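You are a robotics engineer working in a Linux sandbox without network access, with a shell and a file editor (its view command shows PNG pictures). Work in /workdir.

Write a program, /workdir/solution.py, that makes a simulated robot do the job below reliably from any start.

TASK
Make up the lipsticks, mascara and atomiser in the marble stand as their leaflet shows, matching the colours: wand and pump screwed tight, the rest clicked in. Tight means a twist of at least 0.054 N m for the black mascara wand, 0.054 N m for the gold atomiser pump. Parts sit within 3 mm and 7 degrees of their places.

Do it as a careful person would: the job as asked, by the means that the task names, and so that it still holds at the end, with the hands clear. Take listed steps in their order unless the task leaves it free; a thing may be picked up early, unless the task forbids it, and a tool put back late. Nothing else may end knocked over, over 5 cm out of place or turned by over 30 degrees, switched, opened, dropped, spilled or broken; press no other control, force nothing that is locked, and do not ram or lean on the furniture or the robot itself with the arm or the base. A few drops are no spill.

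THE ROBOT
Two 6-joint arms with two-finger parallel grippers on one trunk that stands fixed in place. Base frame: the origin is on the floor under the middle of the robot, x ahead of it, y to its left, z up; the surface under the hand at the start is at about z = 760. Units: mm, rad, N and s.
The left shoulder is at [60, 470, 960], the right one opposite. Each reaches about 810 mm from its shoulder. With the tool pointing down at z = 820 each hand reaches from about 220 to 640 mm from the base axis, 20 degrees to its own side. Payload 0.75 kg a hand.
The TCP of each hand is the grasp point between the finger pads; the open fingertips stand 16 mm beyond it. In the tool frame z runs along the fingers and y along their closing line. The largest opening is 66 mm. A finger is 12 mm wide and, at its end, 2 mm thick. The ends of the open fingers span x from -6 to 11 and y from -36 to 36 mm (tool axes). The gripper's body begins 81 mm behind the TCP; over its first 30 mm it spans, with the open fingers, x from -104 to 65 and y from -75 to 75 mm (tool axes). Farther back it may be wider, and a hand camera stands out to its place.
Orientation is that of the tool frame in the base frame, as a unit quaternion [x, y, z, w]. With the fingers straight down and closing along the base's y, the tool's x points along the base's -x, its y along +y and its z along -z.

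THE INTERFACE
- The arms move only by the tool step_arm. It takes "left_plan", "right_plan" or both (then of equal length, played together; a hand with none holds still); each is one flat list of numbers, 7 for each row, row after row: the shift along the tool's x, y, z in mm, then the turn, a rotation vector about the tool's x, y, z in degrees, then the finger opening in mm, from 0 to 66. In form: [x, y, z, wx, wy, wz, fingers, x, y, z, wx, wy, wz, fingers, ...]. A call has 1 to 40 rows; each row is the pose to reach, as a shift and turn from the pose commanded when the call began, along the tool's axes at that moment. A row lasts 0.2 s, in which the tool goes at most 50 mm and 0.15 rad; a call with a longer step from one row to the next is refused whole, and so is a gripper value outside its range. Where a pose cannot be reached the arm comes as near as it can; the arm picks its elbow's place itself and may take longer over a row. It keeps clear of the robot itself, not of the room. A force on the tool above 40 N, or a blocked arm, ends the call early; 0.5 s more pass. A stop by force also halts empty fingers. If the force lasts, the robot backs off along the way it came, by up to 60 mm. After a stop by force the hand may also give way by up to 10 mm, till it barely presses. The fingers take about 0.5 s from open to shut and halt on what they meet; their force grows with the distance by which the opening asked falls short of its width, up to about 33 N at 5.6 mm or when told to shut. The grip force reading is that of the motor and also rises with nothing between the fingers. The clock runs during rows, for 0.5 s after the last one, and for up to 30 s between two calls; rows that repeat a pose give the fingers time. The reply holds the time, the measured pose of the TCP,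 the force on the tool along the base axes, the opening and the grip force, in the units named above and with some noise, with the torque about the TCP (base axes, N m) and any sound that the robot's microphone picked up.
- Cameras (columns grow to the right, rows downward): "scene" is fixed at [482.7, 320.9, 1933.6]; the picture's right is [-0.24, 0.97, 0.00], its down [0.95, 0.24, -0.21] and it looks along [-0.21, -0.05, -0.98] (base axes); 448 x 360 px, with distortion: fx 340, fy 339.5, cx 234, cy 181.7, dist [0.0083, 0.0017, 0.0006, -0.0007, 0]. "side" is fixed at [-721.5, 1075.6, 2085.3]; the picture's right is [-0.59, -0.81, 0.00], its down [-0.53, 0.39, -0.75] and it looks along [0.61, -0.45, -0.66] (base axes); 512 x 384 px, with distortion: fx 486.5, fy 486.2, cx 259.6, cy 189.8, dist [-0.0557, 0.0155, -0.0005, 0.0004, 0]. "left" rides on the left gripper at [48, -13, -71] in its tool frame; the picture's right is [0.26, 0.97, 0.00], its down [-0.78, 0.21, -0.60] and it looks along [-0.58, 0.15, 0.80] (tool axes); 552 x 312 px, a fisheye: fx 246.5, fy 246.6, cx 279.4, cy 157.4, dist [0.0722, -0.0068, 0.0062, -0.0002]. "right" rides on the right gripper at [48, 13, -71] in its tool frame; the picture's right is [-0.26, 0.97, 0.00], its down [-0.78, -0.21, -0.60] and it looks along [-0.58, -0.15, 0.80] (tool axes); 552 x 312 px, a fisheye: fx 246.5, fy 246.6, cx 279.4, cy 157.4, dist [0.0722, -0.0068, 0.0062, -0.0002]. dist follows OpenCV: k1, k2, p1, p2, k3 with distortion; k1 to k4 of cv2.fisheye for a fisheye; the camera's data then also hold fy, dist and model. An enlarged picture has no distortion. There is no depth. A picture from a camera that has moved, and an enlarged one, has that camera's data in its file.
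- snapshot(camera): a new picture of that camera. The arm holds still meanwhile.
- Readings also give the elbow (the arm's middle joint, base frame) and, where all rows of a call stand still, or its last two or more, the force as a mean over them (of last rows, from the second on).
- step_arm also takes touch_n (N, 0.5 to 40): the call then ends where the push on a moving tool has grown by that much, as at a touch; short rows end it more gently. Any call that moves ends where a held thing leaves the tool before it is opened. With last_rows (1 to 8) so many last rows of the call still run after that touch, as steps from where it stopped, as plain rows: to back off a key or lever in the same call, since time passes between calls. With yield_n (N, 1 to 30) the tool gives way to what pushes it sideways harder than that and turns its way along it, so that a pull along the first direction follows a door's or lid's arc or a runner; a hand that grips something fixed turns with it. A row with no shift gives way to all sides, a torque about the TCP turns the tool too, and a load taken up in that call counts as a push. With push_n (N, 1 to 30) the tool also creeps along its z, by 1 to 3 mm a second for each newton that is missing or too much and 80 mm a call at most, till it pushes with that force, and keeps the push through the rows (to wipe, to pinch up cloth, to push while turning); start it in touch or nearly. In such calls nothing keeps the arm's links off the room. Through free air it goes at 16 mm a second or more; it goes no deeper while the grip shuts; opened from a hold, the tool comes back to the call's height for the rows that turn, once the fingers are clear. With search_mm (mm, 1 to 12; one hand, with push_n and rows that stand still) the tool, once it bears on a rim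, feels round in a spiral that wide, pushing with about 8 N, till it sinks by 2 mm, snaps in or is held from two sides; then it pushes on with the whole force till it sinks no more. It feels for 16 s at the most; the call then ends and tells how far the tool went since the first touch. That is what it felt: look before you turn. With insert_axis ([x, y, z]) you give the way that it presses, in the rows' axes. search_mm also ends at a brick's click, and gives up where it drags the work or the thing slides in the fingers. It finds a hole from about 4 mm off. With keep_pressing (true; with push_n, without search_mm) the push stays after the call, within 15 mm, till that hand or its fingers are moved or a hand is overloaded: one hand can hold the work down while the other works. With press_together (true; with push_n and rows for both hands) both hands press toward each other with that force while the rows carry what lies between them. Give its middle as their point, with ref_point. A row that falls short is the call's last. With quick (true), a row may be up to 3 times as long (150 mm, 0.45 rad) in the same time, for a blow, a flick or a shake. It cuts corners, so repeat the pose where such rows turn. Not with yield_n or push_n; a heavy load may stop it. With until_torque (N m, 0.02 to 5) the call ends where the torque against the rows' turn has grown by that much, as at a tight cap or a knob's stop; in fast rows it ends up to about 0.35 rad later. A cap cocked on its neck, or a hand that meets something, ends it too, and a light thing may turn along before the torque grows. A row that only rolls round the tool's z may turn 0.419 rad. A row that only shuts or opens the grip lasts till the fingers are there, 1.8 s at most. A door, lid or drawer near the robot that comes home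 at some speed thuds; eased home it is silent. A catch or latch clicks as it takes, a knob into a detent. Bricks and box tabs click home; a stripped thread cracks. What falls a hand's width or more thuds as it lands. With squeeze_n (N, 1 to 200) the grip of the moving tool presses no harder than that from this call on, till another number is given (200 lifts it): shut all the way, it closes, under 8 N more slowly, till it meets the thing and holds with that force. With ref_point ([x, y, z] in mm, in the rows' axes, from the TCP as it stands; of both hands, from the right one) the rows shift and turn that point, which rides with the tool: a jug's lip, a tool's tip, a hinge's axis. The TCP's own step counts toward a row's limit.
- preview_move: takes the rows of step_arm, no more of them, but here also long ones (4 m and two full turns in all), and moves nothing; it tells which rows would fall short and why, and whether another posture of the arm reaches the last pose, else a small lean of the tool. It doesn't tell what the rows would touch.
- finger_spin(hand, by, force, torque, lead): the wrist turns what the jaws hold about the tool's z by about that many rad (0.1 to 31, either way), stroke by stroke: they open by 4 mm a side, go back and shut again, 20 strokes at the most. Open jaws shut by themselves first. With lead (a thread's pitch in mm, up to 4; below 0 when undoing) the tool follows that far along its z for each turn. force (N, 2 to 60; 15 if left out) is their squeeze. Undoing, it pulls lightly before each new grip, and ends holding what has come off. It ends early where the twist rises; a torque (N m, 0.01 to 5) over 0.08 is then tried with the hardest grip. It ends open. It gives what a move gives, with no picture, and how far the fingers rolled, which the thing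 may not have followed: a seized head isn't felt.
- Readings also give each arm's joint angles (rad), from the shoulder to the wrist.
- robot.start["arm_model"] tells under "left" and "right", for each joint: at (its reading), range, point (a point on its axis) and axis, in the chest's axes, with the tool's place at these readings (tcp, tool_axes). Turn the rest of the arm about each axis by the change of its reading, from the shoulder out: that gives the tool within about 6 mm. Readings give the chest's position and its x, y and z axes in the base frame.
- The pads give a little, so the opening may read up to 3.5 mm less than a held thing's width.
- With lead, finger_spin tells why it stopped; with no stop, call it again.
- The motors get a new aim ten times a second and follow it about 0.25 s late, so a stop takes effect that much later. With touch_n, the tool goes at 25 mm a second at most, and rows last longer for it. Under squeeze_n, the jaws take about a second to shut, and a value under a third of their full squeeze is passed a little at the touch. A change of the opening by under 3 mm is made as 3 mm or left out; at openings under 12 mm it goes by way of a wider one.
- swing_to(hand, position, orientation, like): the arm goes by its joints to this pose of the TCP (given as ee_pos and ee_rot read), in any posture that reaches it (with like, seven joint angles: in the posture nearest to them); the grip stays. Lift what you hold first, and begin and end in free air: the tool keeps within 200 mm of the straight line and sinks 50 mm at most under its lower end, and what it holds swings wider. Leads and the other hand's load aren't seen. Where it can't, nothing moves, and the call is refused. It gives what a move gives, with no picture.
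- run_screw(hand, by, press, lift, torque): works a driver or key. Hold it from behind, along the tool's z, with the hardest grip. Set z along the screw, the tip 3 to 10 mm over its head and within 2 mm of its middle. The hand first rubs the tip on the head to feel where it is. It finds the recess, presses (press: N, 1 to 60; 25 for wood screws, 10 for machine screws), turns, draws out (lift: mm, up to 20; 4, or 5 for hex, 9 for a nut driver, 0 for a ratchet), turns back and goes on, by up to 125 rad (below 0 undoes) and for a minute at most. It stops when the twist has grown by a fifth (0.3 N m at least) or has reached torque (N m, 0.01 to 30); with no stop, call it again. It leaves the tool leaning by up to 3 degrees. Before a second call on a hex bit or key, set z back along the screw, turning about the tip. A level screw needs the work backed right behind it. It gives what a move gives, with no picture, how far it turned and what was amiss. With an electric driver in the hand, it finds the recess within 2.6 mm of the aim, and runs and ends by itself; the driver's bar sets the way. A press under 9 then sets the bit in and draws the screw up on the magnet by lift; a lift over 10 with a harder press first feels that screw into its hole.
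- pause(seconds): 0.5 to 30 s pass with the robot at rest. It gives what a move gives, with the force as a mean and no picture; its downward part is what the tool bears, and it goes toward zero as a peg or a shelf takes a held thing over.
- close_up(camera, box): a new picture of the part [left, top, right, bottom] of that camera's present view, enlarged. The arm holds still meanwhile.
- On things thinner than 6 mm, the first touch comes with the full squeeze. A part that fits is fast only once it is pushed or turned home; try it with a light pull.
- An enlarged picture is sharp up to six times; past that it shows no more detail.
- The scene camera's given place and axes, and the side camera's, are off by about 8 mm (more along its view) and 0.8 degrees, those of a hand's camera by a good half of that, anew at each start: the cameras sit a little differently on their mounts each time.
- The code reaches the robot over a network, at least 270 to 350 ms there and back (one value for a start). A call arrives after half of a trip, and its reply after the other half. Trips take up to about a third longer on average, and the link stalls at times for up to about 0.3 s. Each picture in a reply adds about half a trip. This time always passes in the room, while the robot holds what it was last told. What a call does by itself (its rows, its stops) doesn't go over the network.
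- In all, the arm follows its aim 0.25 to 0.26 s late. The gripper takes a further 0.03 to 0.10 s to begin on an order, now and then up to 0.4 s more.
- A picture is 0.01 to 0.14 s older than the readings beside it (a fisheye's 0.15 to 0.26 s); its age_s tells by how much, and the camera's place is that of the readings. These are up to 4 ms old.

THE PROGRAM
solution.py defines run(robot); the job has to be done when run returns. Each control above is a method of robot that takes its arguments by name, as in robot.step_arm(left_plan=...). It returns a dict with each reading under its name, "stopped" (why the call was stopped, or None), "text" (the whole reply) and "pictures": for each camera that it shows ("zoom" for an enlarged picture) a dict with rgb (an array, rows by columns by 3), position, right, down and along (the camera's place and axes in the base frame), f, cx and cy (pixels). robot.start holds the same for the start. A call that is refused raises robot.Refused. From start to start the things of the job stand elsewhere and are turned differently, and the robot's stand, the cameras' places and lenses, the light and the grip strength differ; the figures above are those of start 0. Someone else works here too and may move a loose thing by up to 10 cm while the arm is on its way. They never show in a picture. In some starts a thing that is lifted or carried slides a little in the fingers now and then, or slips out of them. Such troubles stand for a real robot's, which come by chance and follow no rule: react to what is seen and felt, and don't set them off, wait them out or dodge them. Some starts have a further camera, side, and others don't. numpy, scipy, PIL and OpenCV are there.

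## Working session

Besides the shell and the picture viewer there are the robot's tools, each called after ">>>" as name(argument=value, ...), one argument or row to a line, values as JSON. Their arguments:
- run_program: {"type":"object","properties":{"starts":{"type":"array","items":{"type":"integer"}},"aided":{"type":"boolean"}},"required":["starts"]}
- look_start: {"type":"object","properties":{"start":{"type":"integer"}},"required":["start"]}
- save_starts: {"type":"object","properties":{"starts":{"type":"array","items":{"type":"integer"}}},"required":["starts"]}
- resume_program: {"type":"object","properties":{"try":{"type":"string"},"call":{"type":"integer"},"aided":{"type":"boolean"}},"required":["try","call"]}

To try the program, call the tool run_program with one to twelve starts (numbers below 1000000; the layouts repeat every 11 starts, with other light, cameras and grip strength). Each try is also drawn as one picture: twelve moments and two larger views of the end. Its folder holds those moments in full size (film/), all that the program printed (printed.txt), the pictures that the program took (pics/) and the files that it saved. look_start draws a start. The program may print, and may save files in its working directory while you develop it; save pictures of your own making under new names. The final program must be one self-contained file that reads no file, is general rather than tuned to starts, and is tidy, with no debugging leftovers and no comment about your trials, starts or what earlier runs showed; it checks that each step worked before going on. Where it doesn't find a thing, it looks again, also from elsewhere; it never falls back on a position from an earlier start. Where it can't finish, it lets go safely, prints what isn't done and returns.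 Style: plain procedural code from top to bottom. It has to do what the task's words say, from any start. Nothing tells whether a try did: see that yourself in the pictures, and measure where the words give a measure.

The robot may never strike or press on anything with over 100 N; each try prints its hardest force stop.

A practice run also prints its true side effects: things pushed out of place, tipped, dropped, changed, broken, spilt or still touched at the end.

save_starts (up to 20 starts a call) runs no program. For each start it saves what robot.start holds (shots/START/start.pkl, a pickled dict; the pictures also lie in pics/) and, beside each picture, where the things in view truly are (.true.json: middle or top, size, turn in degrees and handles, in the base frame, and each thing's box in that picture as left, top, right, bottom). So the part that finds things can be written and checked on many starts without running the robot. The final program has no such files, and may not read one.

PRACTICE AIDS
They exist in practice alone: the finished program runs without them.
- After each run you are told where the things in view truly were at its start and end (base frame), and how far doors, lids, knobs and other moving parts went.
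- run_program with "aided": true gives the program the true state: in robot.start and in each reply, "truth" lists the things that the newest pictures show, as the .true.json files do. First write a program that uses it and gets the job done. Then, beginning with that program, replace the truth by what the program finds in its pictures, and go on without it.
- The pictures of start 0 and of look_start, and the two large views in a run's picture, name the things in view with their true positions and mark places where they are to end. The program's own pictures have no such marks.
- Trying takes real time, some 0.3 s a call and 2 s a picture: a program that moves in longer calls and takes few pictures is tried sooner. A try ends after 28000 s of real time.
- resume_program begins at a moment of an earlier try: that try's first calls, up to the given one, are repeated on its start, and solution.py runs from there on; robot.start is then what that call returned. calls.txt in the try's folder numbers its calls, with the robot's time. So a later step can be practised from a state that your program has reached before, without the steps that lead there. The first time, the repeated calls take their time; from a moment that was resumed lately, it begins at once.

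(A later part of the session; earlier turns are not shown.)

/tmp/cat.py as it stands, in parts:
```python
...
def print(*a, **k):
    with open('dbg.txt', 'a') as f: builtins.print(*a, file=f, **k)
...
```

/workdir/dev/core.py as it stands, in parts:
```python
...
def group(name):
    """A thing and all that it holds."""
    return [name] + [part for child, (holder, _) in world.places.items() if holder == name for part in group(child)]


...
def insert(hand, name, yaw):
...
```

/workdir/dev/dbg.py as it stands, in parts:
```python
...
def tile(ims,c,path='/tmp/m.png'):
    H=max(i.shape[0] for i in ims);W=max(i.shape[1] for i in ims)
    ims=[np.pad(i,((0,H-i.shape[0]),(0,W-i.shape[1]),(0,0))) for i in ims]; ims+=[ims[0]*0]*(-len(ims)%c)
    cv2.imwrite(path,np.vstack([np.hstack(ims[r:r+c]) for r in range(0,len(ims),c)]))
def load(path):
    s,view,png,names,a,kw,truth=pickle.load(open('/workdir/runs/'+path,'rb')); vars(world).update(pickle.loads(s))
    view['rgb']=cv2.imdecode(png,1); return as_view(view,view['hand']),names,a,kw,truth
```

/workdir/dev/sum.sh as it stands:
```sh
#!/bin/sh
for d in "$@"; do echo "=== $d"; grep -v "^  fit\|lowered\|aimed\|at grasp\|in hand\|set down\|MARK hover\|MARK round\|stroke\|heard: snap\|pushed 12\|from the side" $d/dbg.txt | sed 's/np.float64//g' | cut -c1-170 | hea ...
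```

```bash
cd /workdir/runs; grep "^seated" 038_start64/dbg.txt | sed 's/np.float64//g' | cut -c1-170; echo; grep "^seated" 038_start60/dbg.txt | sed 's/np.float64//g'| cut -c1-170; echo; n=$(grep -n "MARK done flask" 038_start60/dbg.txt | cut -d: -f1); sed -n "$n,+110p" 038_start60/dbg.txt | sed 's/np.float64//g' | cut -c1-170
```

```text
seated red case [ 0.17  0.11 11.76] 0.0 [(0.94), (0.84)] [([478.0, 260.0, 791.0], 0)]
seated purple case [-0.17 -0.03 11.62] 0.0 [(0.88), (0.84)] [([451.0, 207.0, 791.0], 0)]
seated barrel [-0.05 -0.03 11.13] 0.0 [(0.61), (0.45)] [([424.0, 153.0, 802.0], 180)]
seated flask [-0.01 -0.03 11.63] 0.0 [(0.74), (0.68)] [([396.0, 100.0, 803.0], 0)]
seated red refill [-0.08 -0.07 15.93] 0.0 [(0.41)] [([479.0, 260.0, 818.0], 0)]
seated purple refill [-0.12 -0.05 15.97] 0.0 [(0.53)] [([451.0, 207.0, 818.0], 0)]
seated red cover [-0.11  0.56 22.05] 1.0 [(0.63)] [([479.0, 260.0, 832.0], 0)]
seated purple cover [ 0.15 -0.36 21.99] 0.0 [(0.74)] [([451.0, 207.0, 832.0], 0)]
seated pump [ 0.08  0.43 16.07] 0.0 [(0.56), (0.55)] [([397.0, 99.0, 823.0], 0)]
seated pump [0.42 0.11 8.14] 0.0 [(0.47), (0.45)] [([397.0, 99.0, 817.0], 0)]
seated teal cover [-0.13 -0.14 58.01] 1.0 [(0.69)] [([397.0, 99.0, 850.0], 0)]

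seated purple case [-0.17 -0.12 11.41] 0.0 [(0.87), (0.82)] [([485.0, 191.0, 791.0], 0)]
seated barrel [-0.04  0.   12.51] 0.0 [(0.61), (0.55)] [([463.0, 136.0, 802.0], 0)]
seated flask [ 0.06 -0.   12.19] 0.0 [(0.76), (0.55)] [([440.0, 79.0, 803.0], 0)]
seated purple refill [-0.11 -0.06 15.95] 0.0 [(0.65)] [([485.0, 191.0, 818.0], 0)]
seated neck [ 0.08 -0.34 52.  ] 0.0 [(0.68)] [([463.0, 135.0, 834.0], 0)]
seated wand [  0.25  -0.22 -33.59] 1.0 [(0.63), (0.62)] [([462.0, 135.0, 835.0], 0)]
seated wand [  0.07  -0.13 -39.16] 1.0 [(0.64), (0.5)] [([463.0, 135.0, 829.0], 0)]
seated pump [-1.47 -0.73 16.32] 2.0 [(0.55), (0.65)] [([440.0, 80.0, 823.0], 0)]
seated pump [0.27 0.16 7.75] 0.0 [(0.57), (0.45)] [([440.0, 80.0, 817.0], 0)]
seated teal cover [-0.11 -0.08 58.04] 0.0 [(0.66)] [([440.0, 80.0, 850.0], 0)]

== MARK done flask True call 421 [ 3.4 12.8  6.9  1.5  1.7  4.2] [ 3.7 13.2  6.8  0.4  1.7  3.4]
  fit 529 #424 right z1.0 purple refill(13) all 0.65 own 0.33 B 0.90 S 0.00 moved [ 0.02  0.04 -0.18] [-0.02  0.01  0.01]
  fit 530 #426 right z1.0 purple refill(13) all 0.70 own 0.45 B 0.92 S 0.17 moved [-0.3  -0.36  0.17] [-0.02  0.04 -0.02]
  fit 531 #428 right z1.0 purple refill(13) all 0.72 own 0.44 B 0.95 S 0.17 moved [-0.18 -0.1   0.12] [-0.01  0.03  0.01]
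at grasp [ 0.01  0.52 -0.36  0.   -0.    0.  ]
  fit 532 #434 right z1.5 purple refill(1) all 0.50 own 0.50 B -1.00 S -1.00 moved [-0.56  0.97  0.46] [ 1.4   0.96 -0.09]
in hand [11.44  0.25 46.46] 14.4
  fit 533 #436 right z1.5 purple refill(1) all 0.62 own 0.62 B -1.00 S -1.00 moved [ 0.16 -0.65  1.41] [-0.53 -0.11 -0.22]
  fit 534 #437 right z1.0 purple refill(13) all 0.72 own 0.55 B 0.74 S 0.84 moved [ 0.04  0.01 -0.01] [ 0.01 -0.04 -0.  ]
set down [-0.2  -1.74 -1.78 -0.    0.   -0.  ]
  fit 535 #442 right z1.0 barrel(12) all 0.76 own 0.61 B 0.80 S 0.89 moved [ 0.19 -0.2   0.02] [-0.06 -0.03 -0.  ]
  fit 536 #442 right z1.0 purple refill(1) all 0.42 own 0.42 B -1.00 S -1.00 moved [ 0.75 -1.67 -0.04] [ 0.01 -0.02  0.28]
  fit 537 #443 right z1.9 purple refill(1) all 0.37 own 0.37 B -1.00 S -1.00 moved [-1.15  1.63 -0.01] [ 0.02 -0.01  0.25]
  fit 538 #443 right z1.9 purple refill(1) all 0.41 own 0.41 B -1.00 S -1.00 moved [-0.4  -0.04  0.01] [ 0.02 -0.01 -0.43]
  fit 539 #446 left z1.0 barrel(12) all 0.93 own 0.42 B 0.98 S 0.96 moved [-0.13 -0.09  0.1 ] [-0.03 -0.    0.03]
  fit 540 #446 left z1.0 purple refill(1) all 0.43 own 0.43 B -1.00 S -1.00 moved [-1.56 -1.35 -0.  ] [-0.   -0.    0.04]
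  fit 541 #447 left z1.9 purple refill(1) all 0.68 own 0.68 B -1.00 S -1.00 moved [ 1.69  1.34 -0.02] [ 0.01 -0.01  0.35]
  fit 542 #447 left z1.9 purple refill(1) all 0.67 own 0.67 B -1.00 S -1.00 moved [ 0.15 -0.   -0.01] [ 0.01 -0.    0.31]
  fit 543 #449 left z1.0 barrel(12) all 0.91 own 0.00 B 0.98 S 0.96 moved [0.02 0.04 0.21] [ 0.04  0.   -0.04]
  fit 544 #449 left z1.0 purple refill(1) all 0.55 own 0.55 B -1.00 S -1.00 moved [ 0.74  0.04 -0.01] [ 0.   0.  -0.1]
  fit 545 #451 left z1.0 barrel(12) all 0.94 own 0.00 B 0.98 S 0.94 moved [-0.13  0.16  0.15] [0.02 0.02 0.03]
  fit 546 #451 left z1.0 purple refill(1) all 0.49 own 0.49 B -1.00 S -1.00 moved [ 0.02  0.08 -0.  ] [-0.   -0.   -0.08]
  fit 547 #452 left z1.9 purple refill(1) all 0.44 own 0.44 B -1.00 S -1.00 moved [0.24 0.34 0.04] [-0.01  0.01  0.5 ]
  fit 548 #452 left z1.9 purple refill(1) all 0.44 own 0.44 B -1.00 S -1.00 moved [0.25 0.43 0.05] [-0.01  0.01  0.41]
at grasp [ 0.85  0.47 -0.73 -0.01  0.   -0.  ]
  fit 549 #457 left z1.5 purple refill(1) all 0.45 own 0.45 B -1.00 S -1.00 moved [ 0.93  0.14 -3.13] [ 1.56 -1.35 -0.02]
in hand [ 1.39  0.31 51.76] 14.4
  fit 550 #459 left z1.5 purple refill(1) all 0.44 own 0.44 B -1.00 S -1.00 moved [ 0.27  0.2  -0.74] [ 0.06 -0.01 -0.05]
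  fit 551 #460 left z1.0 purple refill(13) all 0.74 own 0.45 B 0.80 S 0.82 moved [-0.1  -0.04  0.08] [-0.01  0.08  0.  ]
  fit 552 #462 left z1.0 purple refill(13) all 0.69 own 0.29 B 0.93 S 0.76 moved [-0.05 -0.03  0.09] [ 0.    0.01 -0.01]
== MARK hover purple refill call 462
  fit 553 #464 left z1.5 purple refill(13) all 0.69 own 0.47 B 0.00 S 0.81 moved [-0.18  0.04 -0.03] [-0.05  0.37 -0.11]
  aimed purple refill [-0.5   0.12 41.46] 0.4
  lowered [-2.03  0.5  34.  ]
  lowered [ 1.28  0.22 33.21]
  fit 554 #473 left z1.5 purple refill(13) all 0.59 own 0.46 B 0.00 S 0.72 moved [0.26 0.03 0.38] [-0.07  0.01 -0.04]
  aimed purple refill [-0.13  0.8  38.16] 0.3
  lowered [ 2.01  1.06 33.61]
  fit 555 #476 left z1.5 purple refill(13) all 0.66 own 0.53 B 0.00 S 0.73 moved [0.08 0.04 0.1 ] [-0.04  0.02 -0.03]
  aimed purple refill [-1.04  0.57 37.44] 0.6
  lowered [ 3.01  0.65 33.66]
  fit 556 #479 left z1.5 purple refill(13) all 0.63 own 0.48 B 0.00 S 0.79 moved [0.06 0.02 0.02] [-0.03  0.01 -0.04]
  aimed purple refill [-0.12  0.88 37.44] 0.4
  lowered [ 3.33 -0.09 31.54]
  fit 557 #482 left z1.5 purple refill(13) all 0.65 own 0.51 B 0.00 S 0.78 moved [ 0.08  0.04 -0.08] [ 0.02 -0.05 -0.03]
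  aimed purple refill [ 1.87  0.44 40.15] 0.6
  lowered [ 4.22 -0.25 32.92]
  fit 558 #485 left z1.5 purple refill(13) all 0.59 own 0.42 B 0.00 S 0.69 moved [-0.04  0.09  0.16] [0.01 0.22 0.03]
  aimed purple refill [ 2.49  0.07 37.67] 0.2
  lowered [ 3.1  -0.12 33.45]
  fit 559 #488 left z1.5 purple refill(13) all 0.55 own 0.46 B 0.00 S 0.74 moved [0.03 0.05 0.34] [ 0.02  0.03 -0.01]
  aimed purple refill [-1.02  0.92 38.03] 0.2
  lowered [-1.71  0.67 34.56]
  fit 560 #491 left z1.5 purple refill(13) all 0.51 own 0.41 B 0.00 S 0.70 moved [0.05 0.02 0.25] [-0.   -0.04  0.03]
  aimed purple refill [-2.32  0.4  36.71] 0.6
  lowered [-0.18  0.01 34.15]
  fit 561 #494 left z1.5 purple refill(13) all 0.53 own 0.43 B 0.00 S 0.75 moved [0.2  0.1  0.07] [ 0.09 -0.21  0.02]
  aimed purple refill [ 2.18 -0.42 40.95] 0.4
  lowered [ 0.19 -0.01 34.53]
  fit 562 #497 left z1.5 purple refill(13) all 0.53 own 0.47 B 0.00 S 0.66 moved [0.1  0.05 0.02] [ 0.02 -0.06  0.06]
  aimed purple refill [-1.37 -0.23 35.69] 0.6
  lowered [ 1.39  0.16 33.77]
Trouble: the purple refill does not go in
== MARK mishap purple refill call 498
  fit 563 #505 right z1.0 pump(8) all 0.80 own 0.76 B 0.92 S -1.00 moved [ 0.13 -0.15 -0.63] [-0.07 -0.01 -0.04]
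  fit 564 #507 right z1.0 barrel(4) all 0.77 own 0.83 B -1.00 S 0.81 moved [ 0.07  0.3  -0.07] [ 0.04  0.02 -0.09]
  fit 565 #510 left z1.5 purple refill(1) all 0.32 own 0.32 B -1.00 S -1.00 moved [1.22 0.45 0.23] [ 0.46 -1.34 -0.03]
  fit 566 #511 left z1.0 purple refill(13) all 0.70 own 0.38 B 0.83 S 0.83 moved [-0.04 -0.01  0.06] [0.01 0.02 0.05]
  fit 567 #513 left z1.0 purple refill(13) all 0.66 own 0.36 B 0.97 S 0.79 moved [-0.02 -0.    0.06] [ 0.02 -0.01  0.03]
== MARK hover purple refill call 513
  fit 568 #515 left z1.5 purple refill(13) all 0.48 own 0.34 B 0.00 S 0.70 moved [0.1  0.15 0.56] [-0.    0.17  0.  ]
  aimed purple refill [-0.18  0.17 42.2 ] 0.1
  lowered [-1.18  0.29 35.63]
  fit 569 #521 left z1.5 purple refill(13) all 0.50 own 0.46 B 0.00 S 0.65 moved [0.03 0.01 0.29] [-0.07  0.07  0.04]
  aimed purple refill [-1.3   0.32 43.18] 0.4
  lowered [ 1.6  -0.46 35.43]
  fit 570 #524 left z1.5 purple refill(13) all 0.56 own 0.49 B 0.00 S 0.77 moved [ 0.28  0.13 -0.01] [ 0.08 -0.21  0.02]
  aimed purple refill [ 2.12  0.77 43.8 ] 0.5
  lowered [ 2.69  1.02 35.44]
  fit 571 #527 left z1.5 purple refill(13) all 0.49 own 0.45 B 0.00 S 0.65 moved [ 0.09  0.05 -0.  ] [ 0.04 -0.07 -0.  ]
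  aimed purple refill [ 1.1   1.19 40.31] 0.4
  lowered [ 3.71  0.71 34.87]
  fit 572 #530 left z1.5 purple refill(13) all 0.50 own 0.41 B 0.00 S 0.69 moved [0.   0.02 0.01] [0.02 0.01 0.02]
  aimed purple refill [ 0.56  0.76 40.18] 0.3
  lowered [ 2.85 -0.18 34.92]
  fit 573 #533 left z1.5 purple refill(13) all 0.50 own 0.40 B 0.00 S 0.72 moved [0.18 0.14 0.29] [ 0.11 -0.09  0.01]
  aimed purple refill [ 1.41 -0.15 42.5 ] 0.4
  lowered [ 2.87 -0.68 35.48]
  fit 574 #536 left z1.5 purple refill(13) all 0.49 own 0.39 B 0.00 S 0.70 moved [-0.   -0.01  0.06] [ 0.01 -0.03  0.05]
  aimed purple refill [ 2.53 -1.18 43.45] 0.5
  lowered [ 1.86 -0.92 35.98]
  fit 575 #539 left z1.5 purple refill(13) all 0.50 own 0.43 B 0.00 S 0.67 moved [-0.28 -0.12 -0.22] [-0.01  0.08  0.07]
  aimed purple refill [-1.76 -0.79 38.17] 0.4
  lowered [ 0.84 -0.56 36.06]
  fit 576 #542 left z1.5 purple refill(13) all 0.49 own 0.42 B 0.00 S 0.67 moved [-0.02 -0.03 -0.04] [0.02 0.   0.04]
  aimed purple refill [-0.34  0.17 37.63] 0.4
  lowered [ 0.66  0.22 36.07]
  fit 577 #548 left z1.5 purple refill(13) all 0.54 own 0.47 B 0.00 S 0.69 moved [ 0.   -0.03 -0.04] [-0.03 -0.03  0.04]
  aimed purple refill [ 0.43  0.01 40.3 ] 0.4
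  lowered [ 0.86  0.15 35.85]
Trouble: the purple refill does not go in
== MARK mishap purple refill call 554
  fit 578 #561 right z1.0 pump(8) all 0.77 own 0.72 B 0.91 S -1.00 moved [-0.17  0.04  0.02] [0.01 0.02 0.02]
  fit 579 #563 right z1.0 barrel(4) all 0.74 own 0.73 B -1.00 S 0.78 moved [0.79 0.37 0.25] [ 0.08 -0.   -0.22]
  fit 580 #566 left z1.5 purple refill(1) all 0.39 own 0.39 B -1.00 S -1.00 moved [0.13 0.15 0.  ] [ 0.15 -0.13  0.02]
  fit 581 #567 left z1.0 purple refill(13) all 0.71 own 0.36 B 0.33 S 0.96 moved [ 0.02 -0.01  0.05] [ 0.01 -0.04  0.01]
set down [-0.85  0.25  0.77 -0.   -0.    0.  ]
  fit 582 #572 left z1.0 barrel(12) all 0.76 own 0.73 B 0.98 S 0.96 moved [ 0.07  0.04 -0.07] [ 0.06  0.04 -0.08]
  fit 583 #572 left z1.0 purple refill(1) all 0.33 own 0.33 B -1.00 S -1.00 moved [-7.95 -6.77  0.06] [-0.03  0.01  0.14]
  fit 584 #573 left z1.9 purple refill(1) all 0.22 own 0.22 B -1.00 S -1.00 moved [ 0.79 -4.12 -0.01] [0.02 0.01 0.12]
  fit 585 #573 left z1.9 purple refill(1) all 0.44 own 0.44 B -1.00 S -1.00 moved [ 2.89  2.03 -0.02] [0.01 0.   0.06]
```

```bash
cd /workdir/runs; n=$(grep -n "MARK done flask" 038_start65/dbg.txt | cut -d: -f1); sed -n "$n,+110p" 038_start65/dbg.txt | sed 's/np.float64//g' | cut -c1-170
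```

```text
== MARK done flask True call 379 [ 4.3 13.9  6.7  0.7  0.7  5.4] [ 3.3 14.3  6.3  1.4  0.4  4.4]
  fit 270 #382 right z1.0 red refill(14) all 0.67 own 0.38 B 0.75 S 0.74 moved [ 0.16 -0.83 -0.09] [-0.1   0.05 -0.07]
  fit 271 #384 right z1.0 red refill(14) all 0.68 own 0.49 B 0.80 S 0.69 moved [ 0.24 -0.    0.47] [ 0.05 -0.04  0.04]
  fit 272 #386 right z1.0 red refill(14) all 0.67 own 0.45 B 0.78 S 0.58 moved [ 0.08 -0.21 -0.32] [-0.01 -0.01  0.02]
at grasp [-0.52  0.07  1.3   0.    0.   -0.  ]
  fit 273 #395 right z1.5 red refill(1) all 0.56 own 0.56 B -1.00 S -1.00 moved [-0.3   0.34  1.21] [0.86 1.23 0.01]
in hand [11.79  0.64 44.19] 14.7
  fit 274 #397 right z1.5 red refill(1) all 0.74 own 0.74 B -1.00 S -1.00 moved [-0.07  0.31 -0.47] [ 1.01  0.31 -0.  ]
  fit 275 #398 right z1.0 red refill(14) all 0.78 own 0.64 B 0.97 S 0.82 moved [ 0.08  0.02 -0.01] [ 0.01 -0.08 -0.01]
set down [ 0.09 -0.65 -0.63  0.   -0.   -0.  ]
  fit 276 #403 right z1.0 barrel(13) all 0.78 own 0.80 B 1.00 S 0.83 moved [-0.1  -0.39 -0.43] [-0.12 -0.01  0.05]
  fit 277 #403 right z1.0 red refill(1) all 0.36 own 0.36 B -1.00 S -1.00 moved [ 0.7  -1.94 -0.01] [-0.    0.    0.12]
  fit 278 #404 right z1.9 red refill(1) all 0.48 own 0.48 B -1.00 S -1.00 moved [-1.02  1.56  0.01] [ 0.02 -0.01  0.38]
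  fit 279 #404 right z1.9 red refill(1) all 0.47 own 0.47 B -1.00 S -1.00 moved [-0.33 -0.33  0.02] [ 0.02 -0.01 -0.45]
  EVENT shift red refill [12.59  6.86  0.  ]
  fit 280 #407 left z1.0 barrel(13) all 0.79 own 0.33 B 0.68 S 0.82 moved [-0.57  0.04  0.31] [ 0.01  0.06 -0.01]
  fit 281 #407 left z1.0 red refill(1) all 0.44 own 0.44 B -1.00 S -1.00 moved [  0.57 -14.3    0.04] [-0.01 -0.   -0.06]
  fit 282 #408 left z1.9 red refill(1) all 0.68 own 0.68 B -1.00 S -1.00 moved [-0.78  0.34 -0.  ] [0.03 0.01 0.05]
  fit 283 #408 left z1.9 red refill(1) all 0.28 own 0.28 B -1.00 S -1.00 moved [-0.44  1.31 -0.  ] [-0.01 -0.    0.19]
  fit 284 #410 left z1.0 barrel(13) all 0.78 own 0.00 B 0.83 S 0.85 moved [-0.23 -0.   -0.18] [ 0.02  0.04 -0.01]
  fit 285 #410 left z1.0 red refill(1) all 0.24 own 0.24 B -1.00 S -1.00 moved [-0.17 -2.04 -0.01] [ 0.   -0.   -0.06]
  fit 286 #411 left z1.9 red refill(1) all 0.67 own 0.67 B -1.00 S -1.00 moved [0.76 1.88 0.01] [0.   0.   0.01]
  fit 287 #411 left z1.9 red refill(1) all 0.44 own 0.44 B -1.00 S -1.00 moved [1.21 0.3  0.03] [-0.    0.01  0.03]
  fit 288 #413 left z1.0 barrel(13) all 0.77 own 0.00 B 0.93 S 0.89 moved [0.15 0.04 0.4 ] [ 0.04 -0.02 -0.07]
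  fit 289 #413 left z1.0 red refill(1) all 0.46 own 0.46 B -1.00 S -1.00 moved [ 0.18 -0.   -0.01] [0.01 0.   0.42]
  fit 290 #414 left z2.0 red refill(1) all 0.50 own 0.50 B -1.00 S -1.00 moved [0.39 0.69 0.04] [-0.01  0.01 -0.19]
  fit 291 #414 left z2.0 red refill(1) all 0.47 own 0.47 B -1.00 S -1.00 moved [0.57 0.68 0.04] [-0.01  0.01 -0.53]
at grasp [ 0.34  0.38  0.05  0.01  0.   -0.  ]
  fit 292 #423 left z1.5 red refill(1) all 0.53 own 0.53 B -1.00 S -1.00 moved [ 0.77  0.33 -2.66] [ 1.66 -1.94  0.01]
in hand [ 1.63  0.65 50.33] 14.4
  fit 293 #425 left z1.5 red refill(1) all 0.44 own 0.44 B -1.00 S -1.00 moved [-0.47  0.56 -0.35] [ 0.7   0.38 -0.  ]
  fit 294 #426 left z1.0 red refill(14) all 0.66 own 0.44 B 1.00 S 0.67 moved [-0.01 -0.07  0.01] [-0.07  0.03  0.01]
  fit 295 #428 left z1.0 red refill(14) all 0.69 own 0.40 B 1.00 S 0.69 moved [-0.01 -0.03 -0.01] [-0.04  0.02 -0.01]
== MARK hover red refill call 428
  fit 296 #430 left z1.5 red refill(14) all 0.66 own 0.49 B 0.00 S 0.60 moved [-0.09  0.05 -0.19] [ 0.02  0.11 -0.01]
  aimed red refill [ 0.18 -0.22 40.69] 0.4
  lowered [ 0.97  2.01 34.11]
  lowered [ 0.3  -3.51 31.98]
  fit 297 #435 left z1.5 red refill(14) all 0.56 own 0.36 B 0.00 S 0.55 moved [ 0.64 -0.03  0.43] [-0.16 -0.05  0.1 ]
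  aimed red refill [ 1.86  1.5  36.82] 0.7
  lowered [ 0.28 -4.75 31.67]
  fit 298 #438 left z1.5 red refill(14) all 0.57 own 0.42 B 0.00 S 0.55 moved [-0.17  0.19  0.1 ] [0.1  0.69 0.01]
  aimed red refill [-0.06 -1.46 37.87] 0.5
  lowered [-2.14 -3.86 31.99]
  fit 299 #441 left z1.5 red refill(14) all 0.65 own 0.48 B 0.00 S 0.64 moved [-0.15  0.1  -0.21] [0.08 0.32 0.05]
  aimed red refill [-1.92 -0.17 35.6 ] 0.3
  lowered [-1.45 -3.12 32.11]
  fit 300 #444 left z1.5 red refill(14) all 0.59 own 0.53 B 0.00 S 0.48 moved [ 0.33  0.13 -0.2 ] [ 0.12 -0.3   0.08]
  aimed red refill [-0.29 -1.57 38.61] 0.6
  lowered [ 0.72 -1.12 32.71]
  fit 301 #447 left z1.5 red refill(14) all 0.57 own 0.43 B 0.00 S 0.54 moved [-0.03 -0.   -0.07] [-0.06  0.07  0.07]
  aimed red refill [ 1.49  0.22 38.84] 0.4
  lowered [-0.22 -3.25 32.05]
  fit 302 #450 left z1.5 red refill(14) all 0.59 own 0.48 B 0.00 S 0.52 moved [0.12 0.11 0.12] [0.02 0.1  0.06]
  aimed red refill [ 0.43 -1.16 35.53] 0.3
  lowered [-0.93 -2.22 32.63]
  fit 303 #453 left z1.5 red refill(14) all 0.63 own 0.48 B 0.00 S 0.62 moved [ 0.06  0.01 -0.45] [ 0.05 -0.15  0.05]
  aimed red refill [-1.08  1.15 36.17] 0.2
  lowered [-1.28  0.54 32.11]
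  fit 304 #456 left z1.5 red refill(14) all 0.60 own 0.49 B 0.00 S 0.56 moved [ 0.09  0.05 -0.07] [ 0.1  -0.27  0.05]
  aimed red refill [-0.69 -0.85 39.16] 0.3
  lowered [ 0.04 -1.14 32.06]
  fit 305 #459 left z1.5 red refill(14) all 0.61 own 0.42 B 0.00 S 0.60 moved [0.25 0.13 0.13] [0.01 0.01 0.05]
  aimed red refill [-0.37 -0.11 34.31] 0.4
  lowered [-0.02 -0.91 32.29]
Trouble: the red refill does not go in
== MARK mishap red refill call 460
  fit 306 #467 right z1.0 pump(8) all 0.78 own 0.83 B 0.81 S -1.00 moved [-0.25  1.59  0.47] [0.09 0.07 0.07]
  fit 307 #469 right z1.0 barrel(5) all 0.78 own 0.83 B -1.00 S 0.88 moved [ 0.01  0.01 -0.49] [-0.07  0.03 -0.01]
  fit 308 #472 left z1.5 red refill(1) all 0.49 own 0.49 B -1.00 S -1.00 moved [0.97 0.88 4.07] [ 0.21 -0.02  0.07]
  fit 309 #473 left z1.0 red refill(14) all 0.65 own 0.37 B 1.00 S 0.76 moved [-0.03 -0.05  0.11] [-0.   -0.01  0.01]
  fit 310 #475 left z1.0 red refill(14) all 0.69 own 0.47 B 0.92 S 0.80 moved [-0.01 -0.03  0.04] [-0.   -0.    0.01]
== MARK hover red refill call 475
  fit 311 #477 left z1.5 red refill(14) all 0.57 own 0.49 B 0.00 S 0.50 moved [ 0.13 -0.03  0.11] [-0.13 -0.06  0.03]
  aimed red refill [ 0.35 -0.69 41.95] 0.1
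  lowered [-0.52 -1.01 35.94]
  fit 312 #485 left z1.5 red refill(14) all 0.51 own 0.41 B 0.00 S 0.47 moved [0.1  0.05 0.26] [-0.02 -0.01  0.02]
  aimed red refill [ 0.18  0.46 42.73] 0.3
  lowered [ 0.16 -1.59 35.62]
  fit 313 #488 left z1.5 red refill(14) all 0.54 own 0.47 B 0.00 S 0.46 moved [ 0.01 -0.    0.15] [-0.02  0.02  0.04]
  aimed red refill [ 0.49  0.22 40.62] 0.2
  lowered [-1.2   1.01 30.56]
  lowered [-2.01  1.21 22.81]
  lowered [-2.73  0.23 19.58]
  pushed 12 [-2.13  2.05 17.91] []
  pushed 22 [-0.84  5.35 14.68] []
  pushed 30 [-0.53  6.84 12.7 ] []
  pushed 36 [-0.42  8.26 10.88] []
  fit 314 #500 left z1.3 barrel(13) all 0.70 own 0.00 B 0.00 S 0.64 moved [0.23 0.3  0.13] [ 0.03 -0.03  0.01]
  fit 315 #500 left z1.3 red refill(1) all 0.24 own 0.24 B -1.00 S -1.00 moved [-0.17 -0.12 -2.75] [ 0.27 -0.24  0.01]
  fit 316 #500 left z1.3 red refill(1) all 0.31 own 0.31 B -1.00 S -1.00 moved [3.39 3.54 0.21] [ 11.26 -10.84  -0.04]
Trouble: the red refill is not in its seat
== MARK mishap red refill call 500
  fit 317 #508 right z1.0 pump(8) all 0.78 own 0.81 B 0.84 S -1.00 moved [0.08 0.21 0.17] [ 0.05  0.02 -0.02]
  fit 318 #511 left z1.0 barrel(5) all 0.75 own 0.64 B -1.00 S 0.84 moved [-0.66 -0.16 -0.13] [-0.01  0.05 -0.28]
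  fit 319 #513 left z1.0 barrel(13) all 0.72 own 0.00 B 0.00 S 0.74 moved [-0.43  0.26 -0.43] [0.03 0.07 0.01]
  fit 320 #513 left z1.0 red refill(1) all 0.31 own 0.31 B -1.00 S -1.00 moved [-0.56 -0.05  1.23] [ 0.   -0.66 -0.  ]
  fit 321 #514 left z2.0 red refill(1) all 0.40 own 0.40 B -1.00 S -1.00 moved [ 0.72  0.67 -4.29] [-0.93  0.56  0.  ]
  candidate red case [437.5  266.11 819.95] [0, (0.4)]
  fit 322 #515 left z1.9 red refill(1) all 0.60 own 0.60 B -1.00 S -1.00 moved [-0.06  0.55  5.32] [ 2.78 -0.03  0.  ]
  fit 323 #515 left z1.9 red refill(1) all 0.68 own 0.68 B -1.00 S -1.00 moved [-8.76  2.43  1.88] [ 1.84 11.91 -1.22]
  fit 324 #515 left z1.9 red refill(1) all 0.46 own 0.46 B -1.00 S -1.00 moved [-0.11 -0.3   0.02] [-0.07  0.19 -0.7 ]
  fit 325 #515 left z1.9 red refill(1) all 0.40 own 0.40 B -1.00 S -1.00 moved [2.43 2.27 0.03] [-0.02 -0.17 -0.02]
  fit 326 #515 left z1.9 red refill(1) all 0.64 own 0.64 B -1.00 S -1.00 moved [ 0.05 -1.49 -0.28] [-3.16 -0.05  0.02]
  fit 327 #515 left z1.9 red refill(1) all 0.49 own 0.49 B -1.00 S -1.00 moved [-4.18 -2.4  -1.31] [-6.49 14.04 -1.41]
  candidate table [395.  263.  767.9] [(0.6), (0.46), (0.4), (0.64)]
  fit 328 #516 left z2.0 red refill(1) all 0.58 own 0.58 B -1.00 S -1.00 moved [-0.05  0.63  5.26] [ 2.63 -0.04  0.  ]
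  fit 329 #516 left z2.0 red refill(1) all 0.58 own 0.58 B -1.00 S -1.00 moved [-8.59  2.54  1.95] [ 3.63 12.19 -0.8 ]
  fit 330 #516 left z2.0 red refill(1) all 0.42 own 0.42 B -1.00 S -1.00 moved [ 1.71 -0.97  0.  ] [-0.51  0.24  0.01]
  fit 331 #516 left z2.0 red refill(1) all 0.43 own 0.43 B -1.00 S -1.00 moved [-1.44  0.22 -0.03] [-0.13  0.12 -0.71]
  fit 332 #516 left z2.0 red refill(1) all 0.44 own 0.44 B -1.00 S -1.00 moved [ 0.06  0.59 -0.32] [-1.06 -0.08  0.01]
```

```bash
cd /workdir/dev; cat tl.py; python3 tl.py 3 600 ../runs/038_start60/fits/{549,550,553}.jpg ../runs/038_start65/fits/{292,293,296}.jpg; cat dbg.py
```

```text
import sys, cv2, numpy as np
# tl.py cols width files...
c,W=int(sys.argv[1]),int(sys.argv[2]); ims=[]
for f in sys.argv[3:]:
    i=cv2.imread(f); i=cv2.resize(i,(W,int(i.shape[0]*W/i.shape[1])),interpolation=cv2.INTER_AREA); cv2.putText(i,f[-22:],(4,14),0,.45,(0,255,255),1); ims.append(i)
ims+=[ims[0][:1]*0]*(-len(ims)%c); rows=[]
for r in range(0,len(ims),c):
    H=max(i.shape[0] for i in ims[r:r+c]); rows.append(np.hstack([np.pad(i,((0,H-i.shape[0]),(0,0),(0,0))) for i in ims[r:r+c]]))
cv2.imwrite('/tmp/m.png',np.vstack(rows))
import core, pickle, time, sys, json, glob
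from core import *
np.set_printoptions(suppress=True, linewidth=200, precision=2)
def draw(view,names,k=2):
    e=expected_edges(view,names)
    im=cv2.resize(view['rgb'][:,:,::-1],None,fx=k,fy=k,interpolation=cv2.INTER_CUBIC)
    if len(e.pixels):
        off,st=find_edges(view,e.pixels,e.normals,1.5*view['zoom'])
        for uv,r,s in zip(e.pixels,off,st):
            cv2.circle(im,tuple(np.round(((uv+.5)*k-.5)*16).astype(int).tolist()),14,(0,255,0) if abs(r)<0.6*view['zoom'] and s>2.5 else (255,0,255),-1,cv2.LINE_AA,4)
    return im
def tile(ims,c,path='/tmp/m.png'):
    H=max(i.shape[0] for i in ims);W=max(i.shape[1] for i in ims)
    ims=[np.pad(i,((0,H-i.shape[0]),(0,W-i.shape[1]),(0,0))) for i in ims]; ims+=[ims[0]*0]*(-len(ims)%c)
    cv2.imwrite(path,np.vstack([np.hstack(ims[r:r+c]) for r in range(0,len(ims),c)]))
def load(path):
    s,view,png,names,a,kw,truth=pickle.load(open('/workdir/runs/'+path,'rb')); vars(world).update(pickle.loads(s))
    view['rgb']=cv2.imdecode(png,1); return as_view(view,view['hand']),names,a,kw,truth
```

View /tmp/m.png

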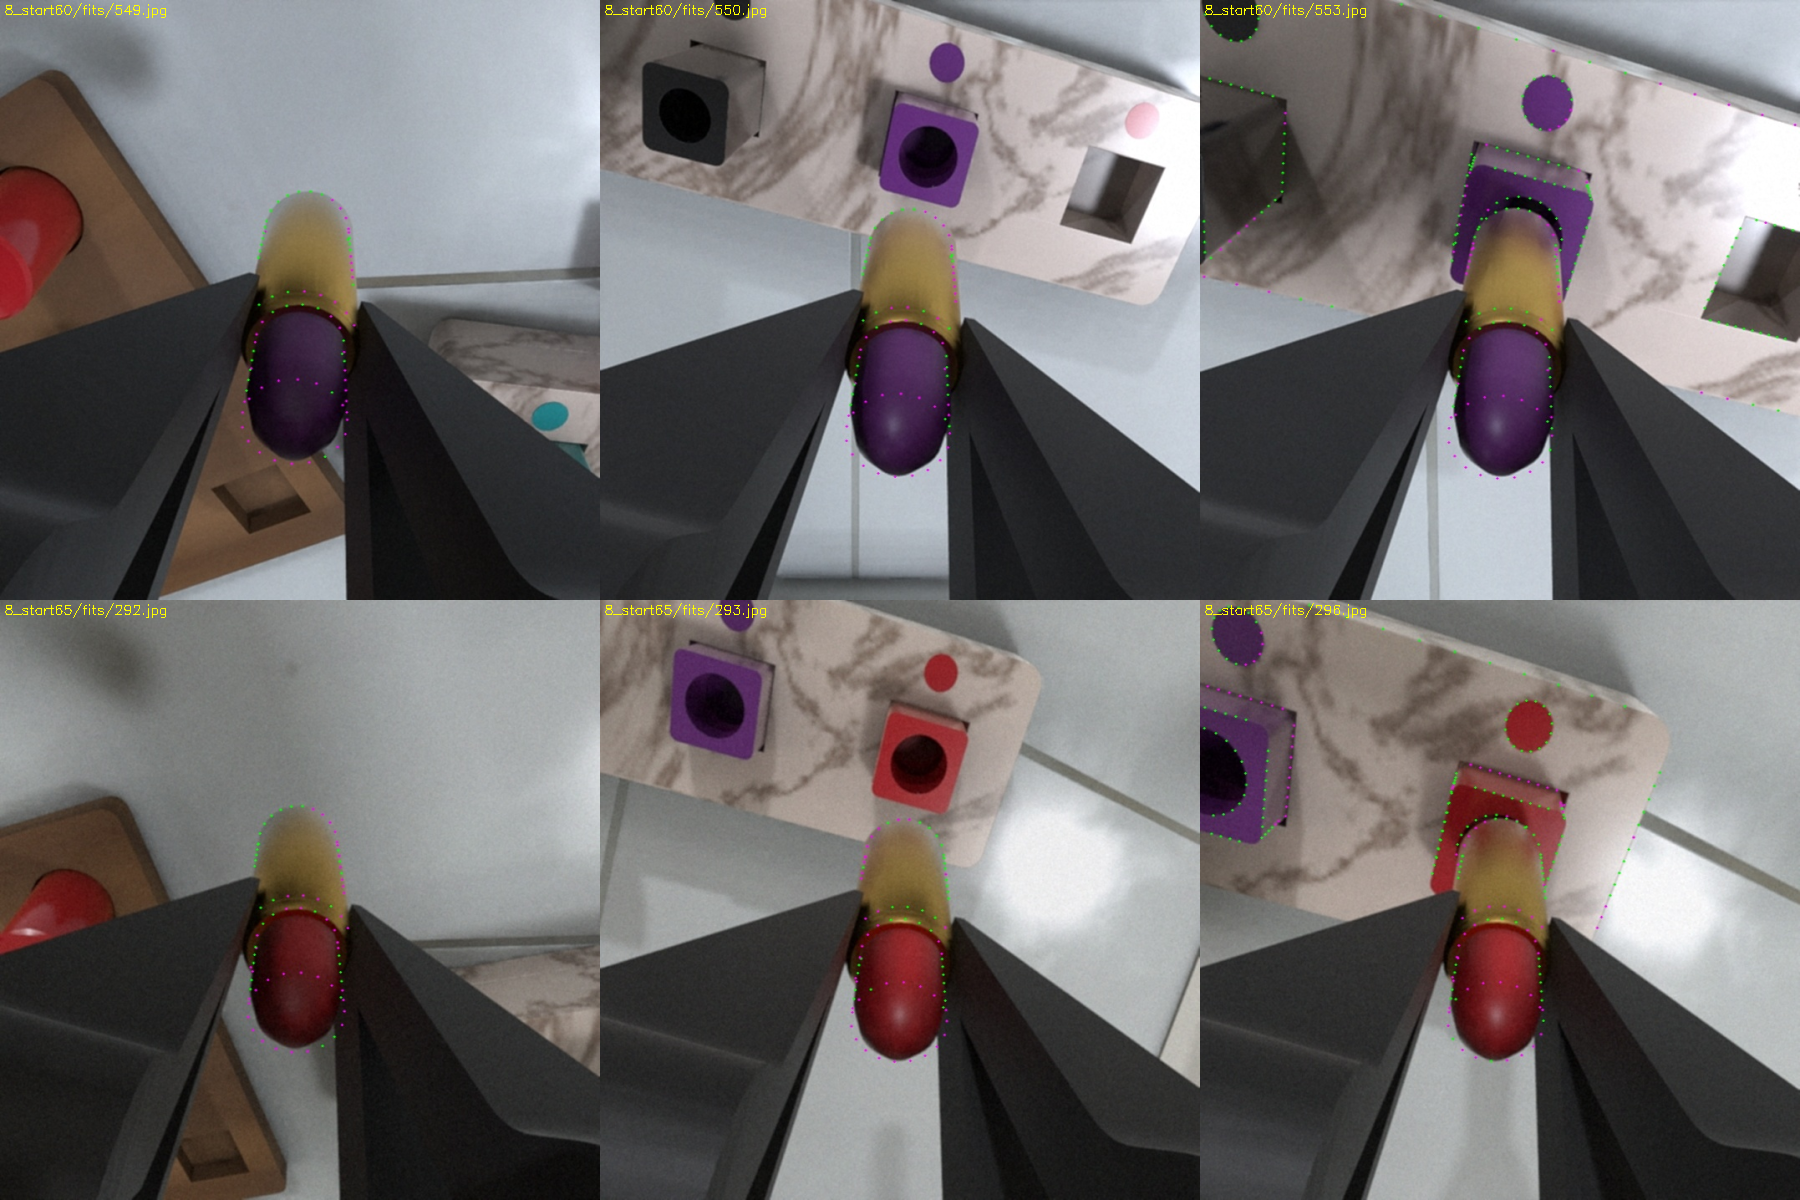

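```bash
cd /workdir/dev; cat > t27.py <<'E'
import sys,glob,re,collections,numpy as np
st=collections.defaultdict(list)
for f in sorted(sum([glob.glob('/workdir/runs/'+p+'/dbg.txt') for p in sys.argv[1:]],[])):
    name=None; n=0; inh=None; cur=None
    for l in open(f):
        if l.startswith('in hand'): inh=[float(x) for x in re.findall(r'-?\d+\.?\d*',l)]
        m=re.match(r'== MARK hover (.*) call',l)
        if m: cur=[f.split('/')[3],m.group(1),0,inh,None]; st[m.group(1).split()[-1] if m.group(1)!='teal cover' else 'teal cover'].append(cur)
        if l.startswith('  aimed') and cur: cur[2]+=1
        if l.startswith('  pushed') and cur: cur[4]=l.split()[1]
for k,v in st.items():
    print(k,len(v),'aims',sorted(collections.Counter(c[2] for c in v).items()),'push',sorted(collections.Counter(str(c[4]) for c in v).items()))
    if k=='refill':
        for c in sorted(v,key=lambda c:c[3][2]): print('   ',c[0],c[1],c[2],c[3])
E
python3 t27.py '035_*' '036_*' '037_*' '038_*'; ls ../runs/035_start22 ../runs/037_start44 | head -50
```

```text
case 48 aims [(1, 47), (2, 1)] push [('None', 48)]
barrel 26 aims [(1, 26)] push [('None', 26)]
flask 26 aims [(1, 24), (2, 2)] push [('None', 26)]
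refill 58 aims [(0, 4), (1, 39), (2, 2), (3, 2), (5, 1), (10, 10)] push [('12', 4), ('22', 32), ('30', 7), ('36', 1), ('None', 14)]
    038_start55 purple refill 1 [1.11, 0.27, 45.65, 14.6]
    038_start57 purple refill 1 [1.85, -0.23, 47.37, 14.5]
    037_start45 red refill 1 [2.73, -0.33, 47.61, 14.4]
    038_start61 red refill 1 [1.19, -0.09, 47.87, 14.6]
    037_start49 purple refill 1 [1.3, -0.42, 47.9, 14.5]
    038_start63 purple refill 1 [2.11, 0.99, 47.94, 14.5]
    038_start59 purple refill 1 [1.79, 0.27, 48.07, 14.6]
    037_start50 red refill 1 [2.11, 0.04, 48.2, 14.4]
    037_start48 red refill 1 [1.8, 0.26, 48.22, 14.6]
    037_start49 red refill 1 [1.47, 0.04, 48.28, 14.5]
    038_start58 red refill 1 [1.63, 0.2, 48.34, 14.6]
    038_start42 purple refill 1 [2.37, 0.53, 48.76, 14.6]
    037_start52 red refill 1 [0.53, 0.13, 48.8, 14.6]
    038_start55 red refill 2 [4.14, 0.87, 48.84, 14.6]
    037_start54 red refill 1 [0.33, 1.13, 48.88, 14.6]
    037_start39 red refill 1 [1.94, -0.49, 49.01, 14.5]
    037_start39 purple refill 1 [2.59, -0.4, 49.11, 14.5]
    037_start42 purple refill 1 [0.4, 1.03, 49.12, 14.6]
    038_start58 purple refill 2 [0.84, 0.88, 49.12, 14.6]
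    037_start45 purple refill 5 [-0.05, 0.69, 49.15, 14.6]
    038_start62 purple refill 1 [1.36, -0.27, 49.25, 14.6]
    037_start47 purple refill 1 [0.77, 0.57, 49.27, 14.3]
    037_start44 red refill 1 [1.71, -0.14, 49.31, 14.6]
    037_start44 purple refill 1 [1.1, -0.0, 49.33, 14.3]
    037_start46 red refill 1 [1.34, 0.11, 49.36, 14.6]
    038_start56 purple refill 1 [2.19, 0.5, 49.37, 14.6]
    038_start57 red refill 1 [1.3, 0.63, 49.39, 14.5]
    037_start50 purple refill 1 [4.57, 0.2, 49.49, 14.4]
    038_start60 purple refill 3 [0.37, 0.1, 49.66, 14.4]
    038_start64 red refill 1 [2.2, 0.73, 49.66, 14.4]
    037_start47 red refill 1 [1.55, 0.92, 49.73, 14.5]
    038_start62 red refill 1 [1.85, 0.93, 49.98, 14.6]
    037_start52 purple refill 1 [1.64, 2.01, 50.21, 14.4]
    037_start54 purple refill 1 [1.93, 1.36, 50.25, 14.6]
    037_start46 purple refill 1 [1.82, 0.35, 50.28, 14.4]
    038_start65 red refill 10 [1.63, 0.65, 50.33, 14.4]
    038_start65 red refill 3 [1.63, 0.65, 50.33, 14.4]
    038_start56 purple refill 0 [2.55, 1.11, 50.46, 14.6]
    038_start56 purple refill 0 [2.55, 1.11, 50.46, 14.6]
    037_start51 purple refill 1 [0.57, 1.13, 50.53, 14.5]
    037_start51 red refill 1 [-0.03, 0.3, 50.66, 14.4]
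    038_start64 purple refill 1 [1.02, 0.91, 50.66, 14.5]
    038_start56 red refill 1 [1.06, 0.19, 50.75, 14.6]
    038_start59 red refill 1 [0.63, 0.65, 50.81, 14.3]
    038_start65 red refill 1 [1.9, 0.03, 50.87, 14.4]
    038_start65 purple refill 1 [1.44, 0.51, 51.41, 14.4]
    038_start61 purple refill 1 [1.38, 0.88, 51.53, 14.6]
    038_start60 purple refill 10 [1.39, 0.31, 51.76, 14.4]
    038_start60 purple refill 10 [1.39, 0.31, 51.76, 14.4]
    038_start61 purple refill 0 [1.76, 0.82, 52.06, 14.6]
    038_start61 purple refill 0 [1.76, 0.82, 52.06, 14.6]
    037_start48 purple refill 10 [10.96, -0.82, 58.47, 10.8]
    037_start48 purple refill 10 [10.96, -0.82, 58.47, 10.8]
    037_start48 purple refill 10 [10.96, -0.82, 58.47, 10.8]
    037_start48 purple refill 10 [10.96, -0.82, 58.47, 10.8]
    037_start48 purple refill 10 [10.96, -0.82, 58.47, 10.8]
    037_start48 purple refill 10 [10.96, -0.82, 58.47, 10.8]
    037_start48 purple refill 10 [10.96, -0.82, 58.47, 10.8]
cover 44 aims [(0, 2), (1, 41), (2, 1)] push [('12', 4), ('22', 25), ('30', 11), ('36', 2), ('None', 2)]
neck 31 aims [(1, 20), (2, 3), (10, 8)] push [('12', 1), ('22', 14), ('30', 8), ('None', 8)]
wand 29 aims [(0, 6), (1, 16), (2, 7)] push [('None', 29)]
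pump 28 aims [(0, 6), (1, 13), (2, 6), (3, 3)] push [('None', 28)]
teal cover 27 aims [(1, 18), (2, 1), (3, 1), (10, 7)] push [('12', 1), ('22', 14), ('30', 5), ('None', 7)]
../runs/035_start22:
fits

../runs/037_start44:
calls.txt
dbg.txt
film
film.png
fits
log.pkl
pics
printed.txt
solution.py
state_128.pkl
state_138.pkl
state_176.pkl
state_187.pkl
state_22.pkl
state_225.pkl
state_237.pkl
state_279.pkl
state_293.pkl
state_333.pkl
state_349.pkl
state_388.pkl
state_403.pkl
state_429.pkl
state_465.pkl
state_480.pkl
state_518.pkl
state_535.pkl
state_546.pkl
state_569.pkl
state_598.pkl
state_63.pkl
state_666.pkl
state_690.pkl
state_723.pkl
state_74.pkl
state_77.pkl
state_791.pkl
state_808.pkl
state_844.pkl
state_858.pkl
```

```bash
cd /workdir/dev; grep "z[12]\.[0-9] red refill(1)" ../runs/038_start63/dbg.txt | grep -v z1.0 | awk '{print $2,$3,$4,$5,$11}' | awk '!s[$2]++' | head -20; cat > /tmp/a.py <<'E'
import sys; sys.path.insert(0,'/workdir/dev')
from dbg import *
ims=[]
for p in sys.argv[1:]:
    v,names,a,kw,t=load(p); im=v['rgb'][:,:,::-1]; ims.append(cv2.resize(im,(750,750),interpolation=cv2.INTER_CUBIC)); print(im.shape)
tile(ims,3)
E
```

```text
300 #386 right z1.5 0.71
301 #388 right z1.5 0.70
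305 #395 right z1.9 0.44
309 #399 left z1.9 0.63
315 #404 left z1.9 0.62
317 #410 left z1.5 0.47
320 #420 left z1.9 0.08
325 #434 left z2.0 0.58
333 #435 left z2.0 0.55
341 #436 left z1.9 0.27
348 #437 left z1.9 0.69
358 #444 left z2.0 0.37
419 #447 right z2.0 0.59
428 #454 right z2.0 0.76
493 #468 left z2.0 0.58
500 #469 left z1.9 0.40
507 #470 left z2.0 0.59
515 #471 left z1.9 0.50
525 #479 right z2.0 0.40
590 #493 left z2.0 0.58
```

```bash
cd /workdir/dev; python3 /tmp/a.py 038_start63/fits/{300,309,348,428,493,317}.pkl
```

```text
(552, 552, 3)
(552, 552, 3)
(552, 552, 3)
(552, 552, 3)
(552, 552, 3)
(552, 552, 3)
```

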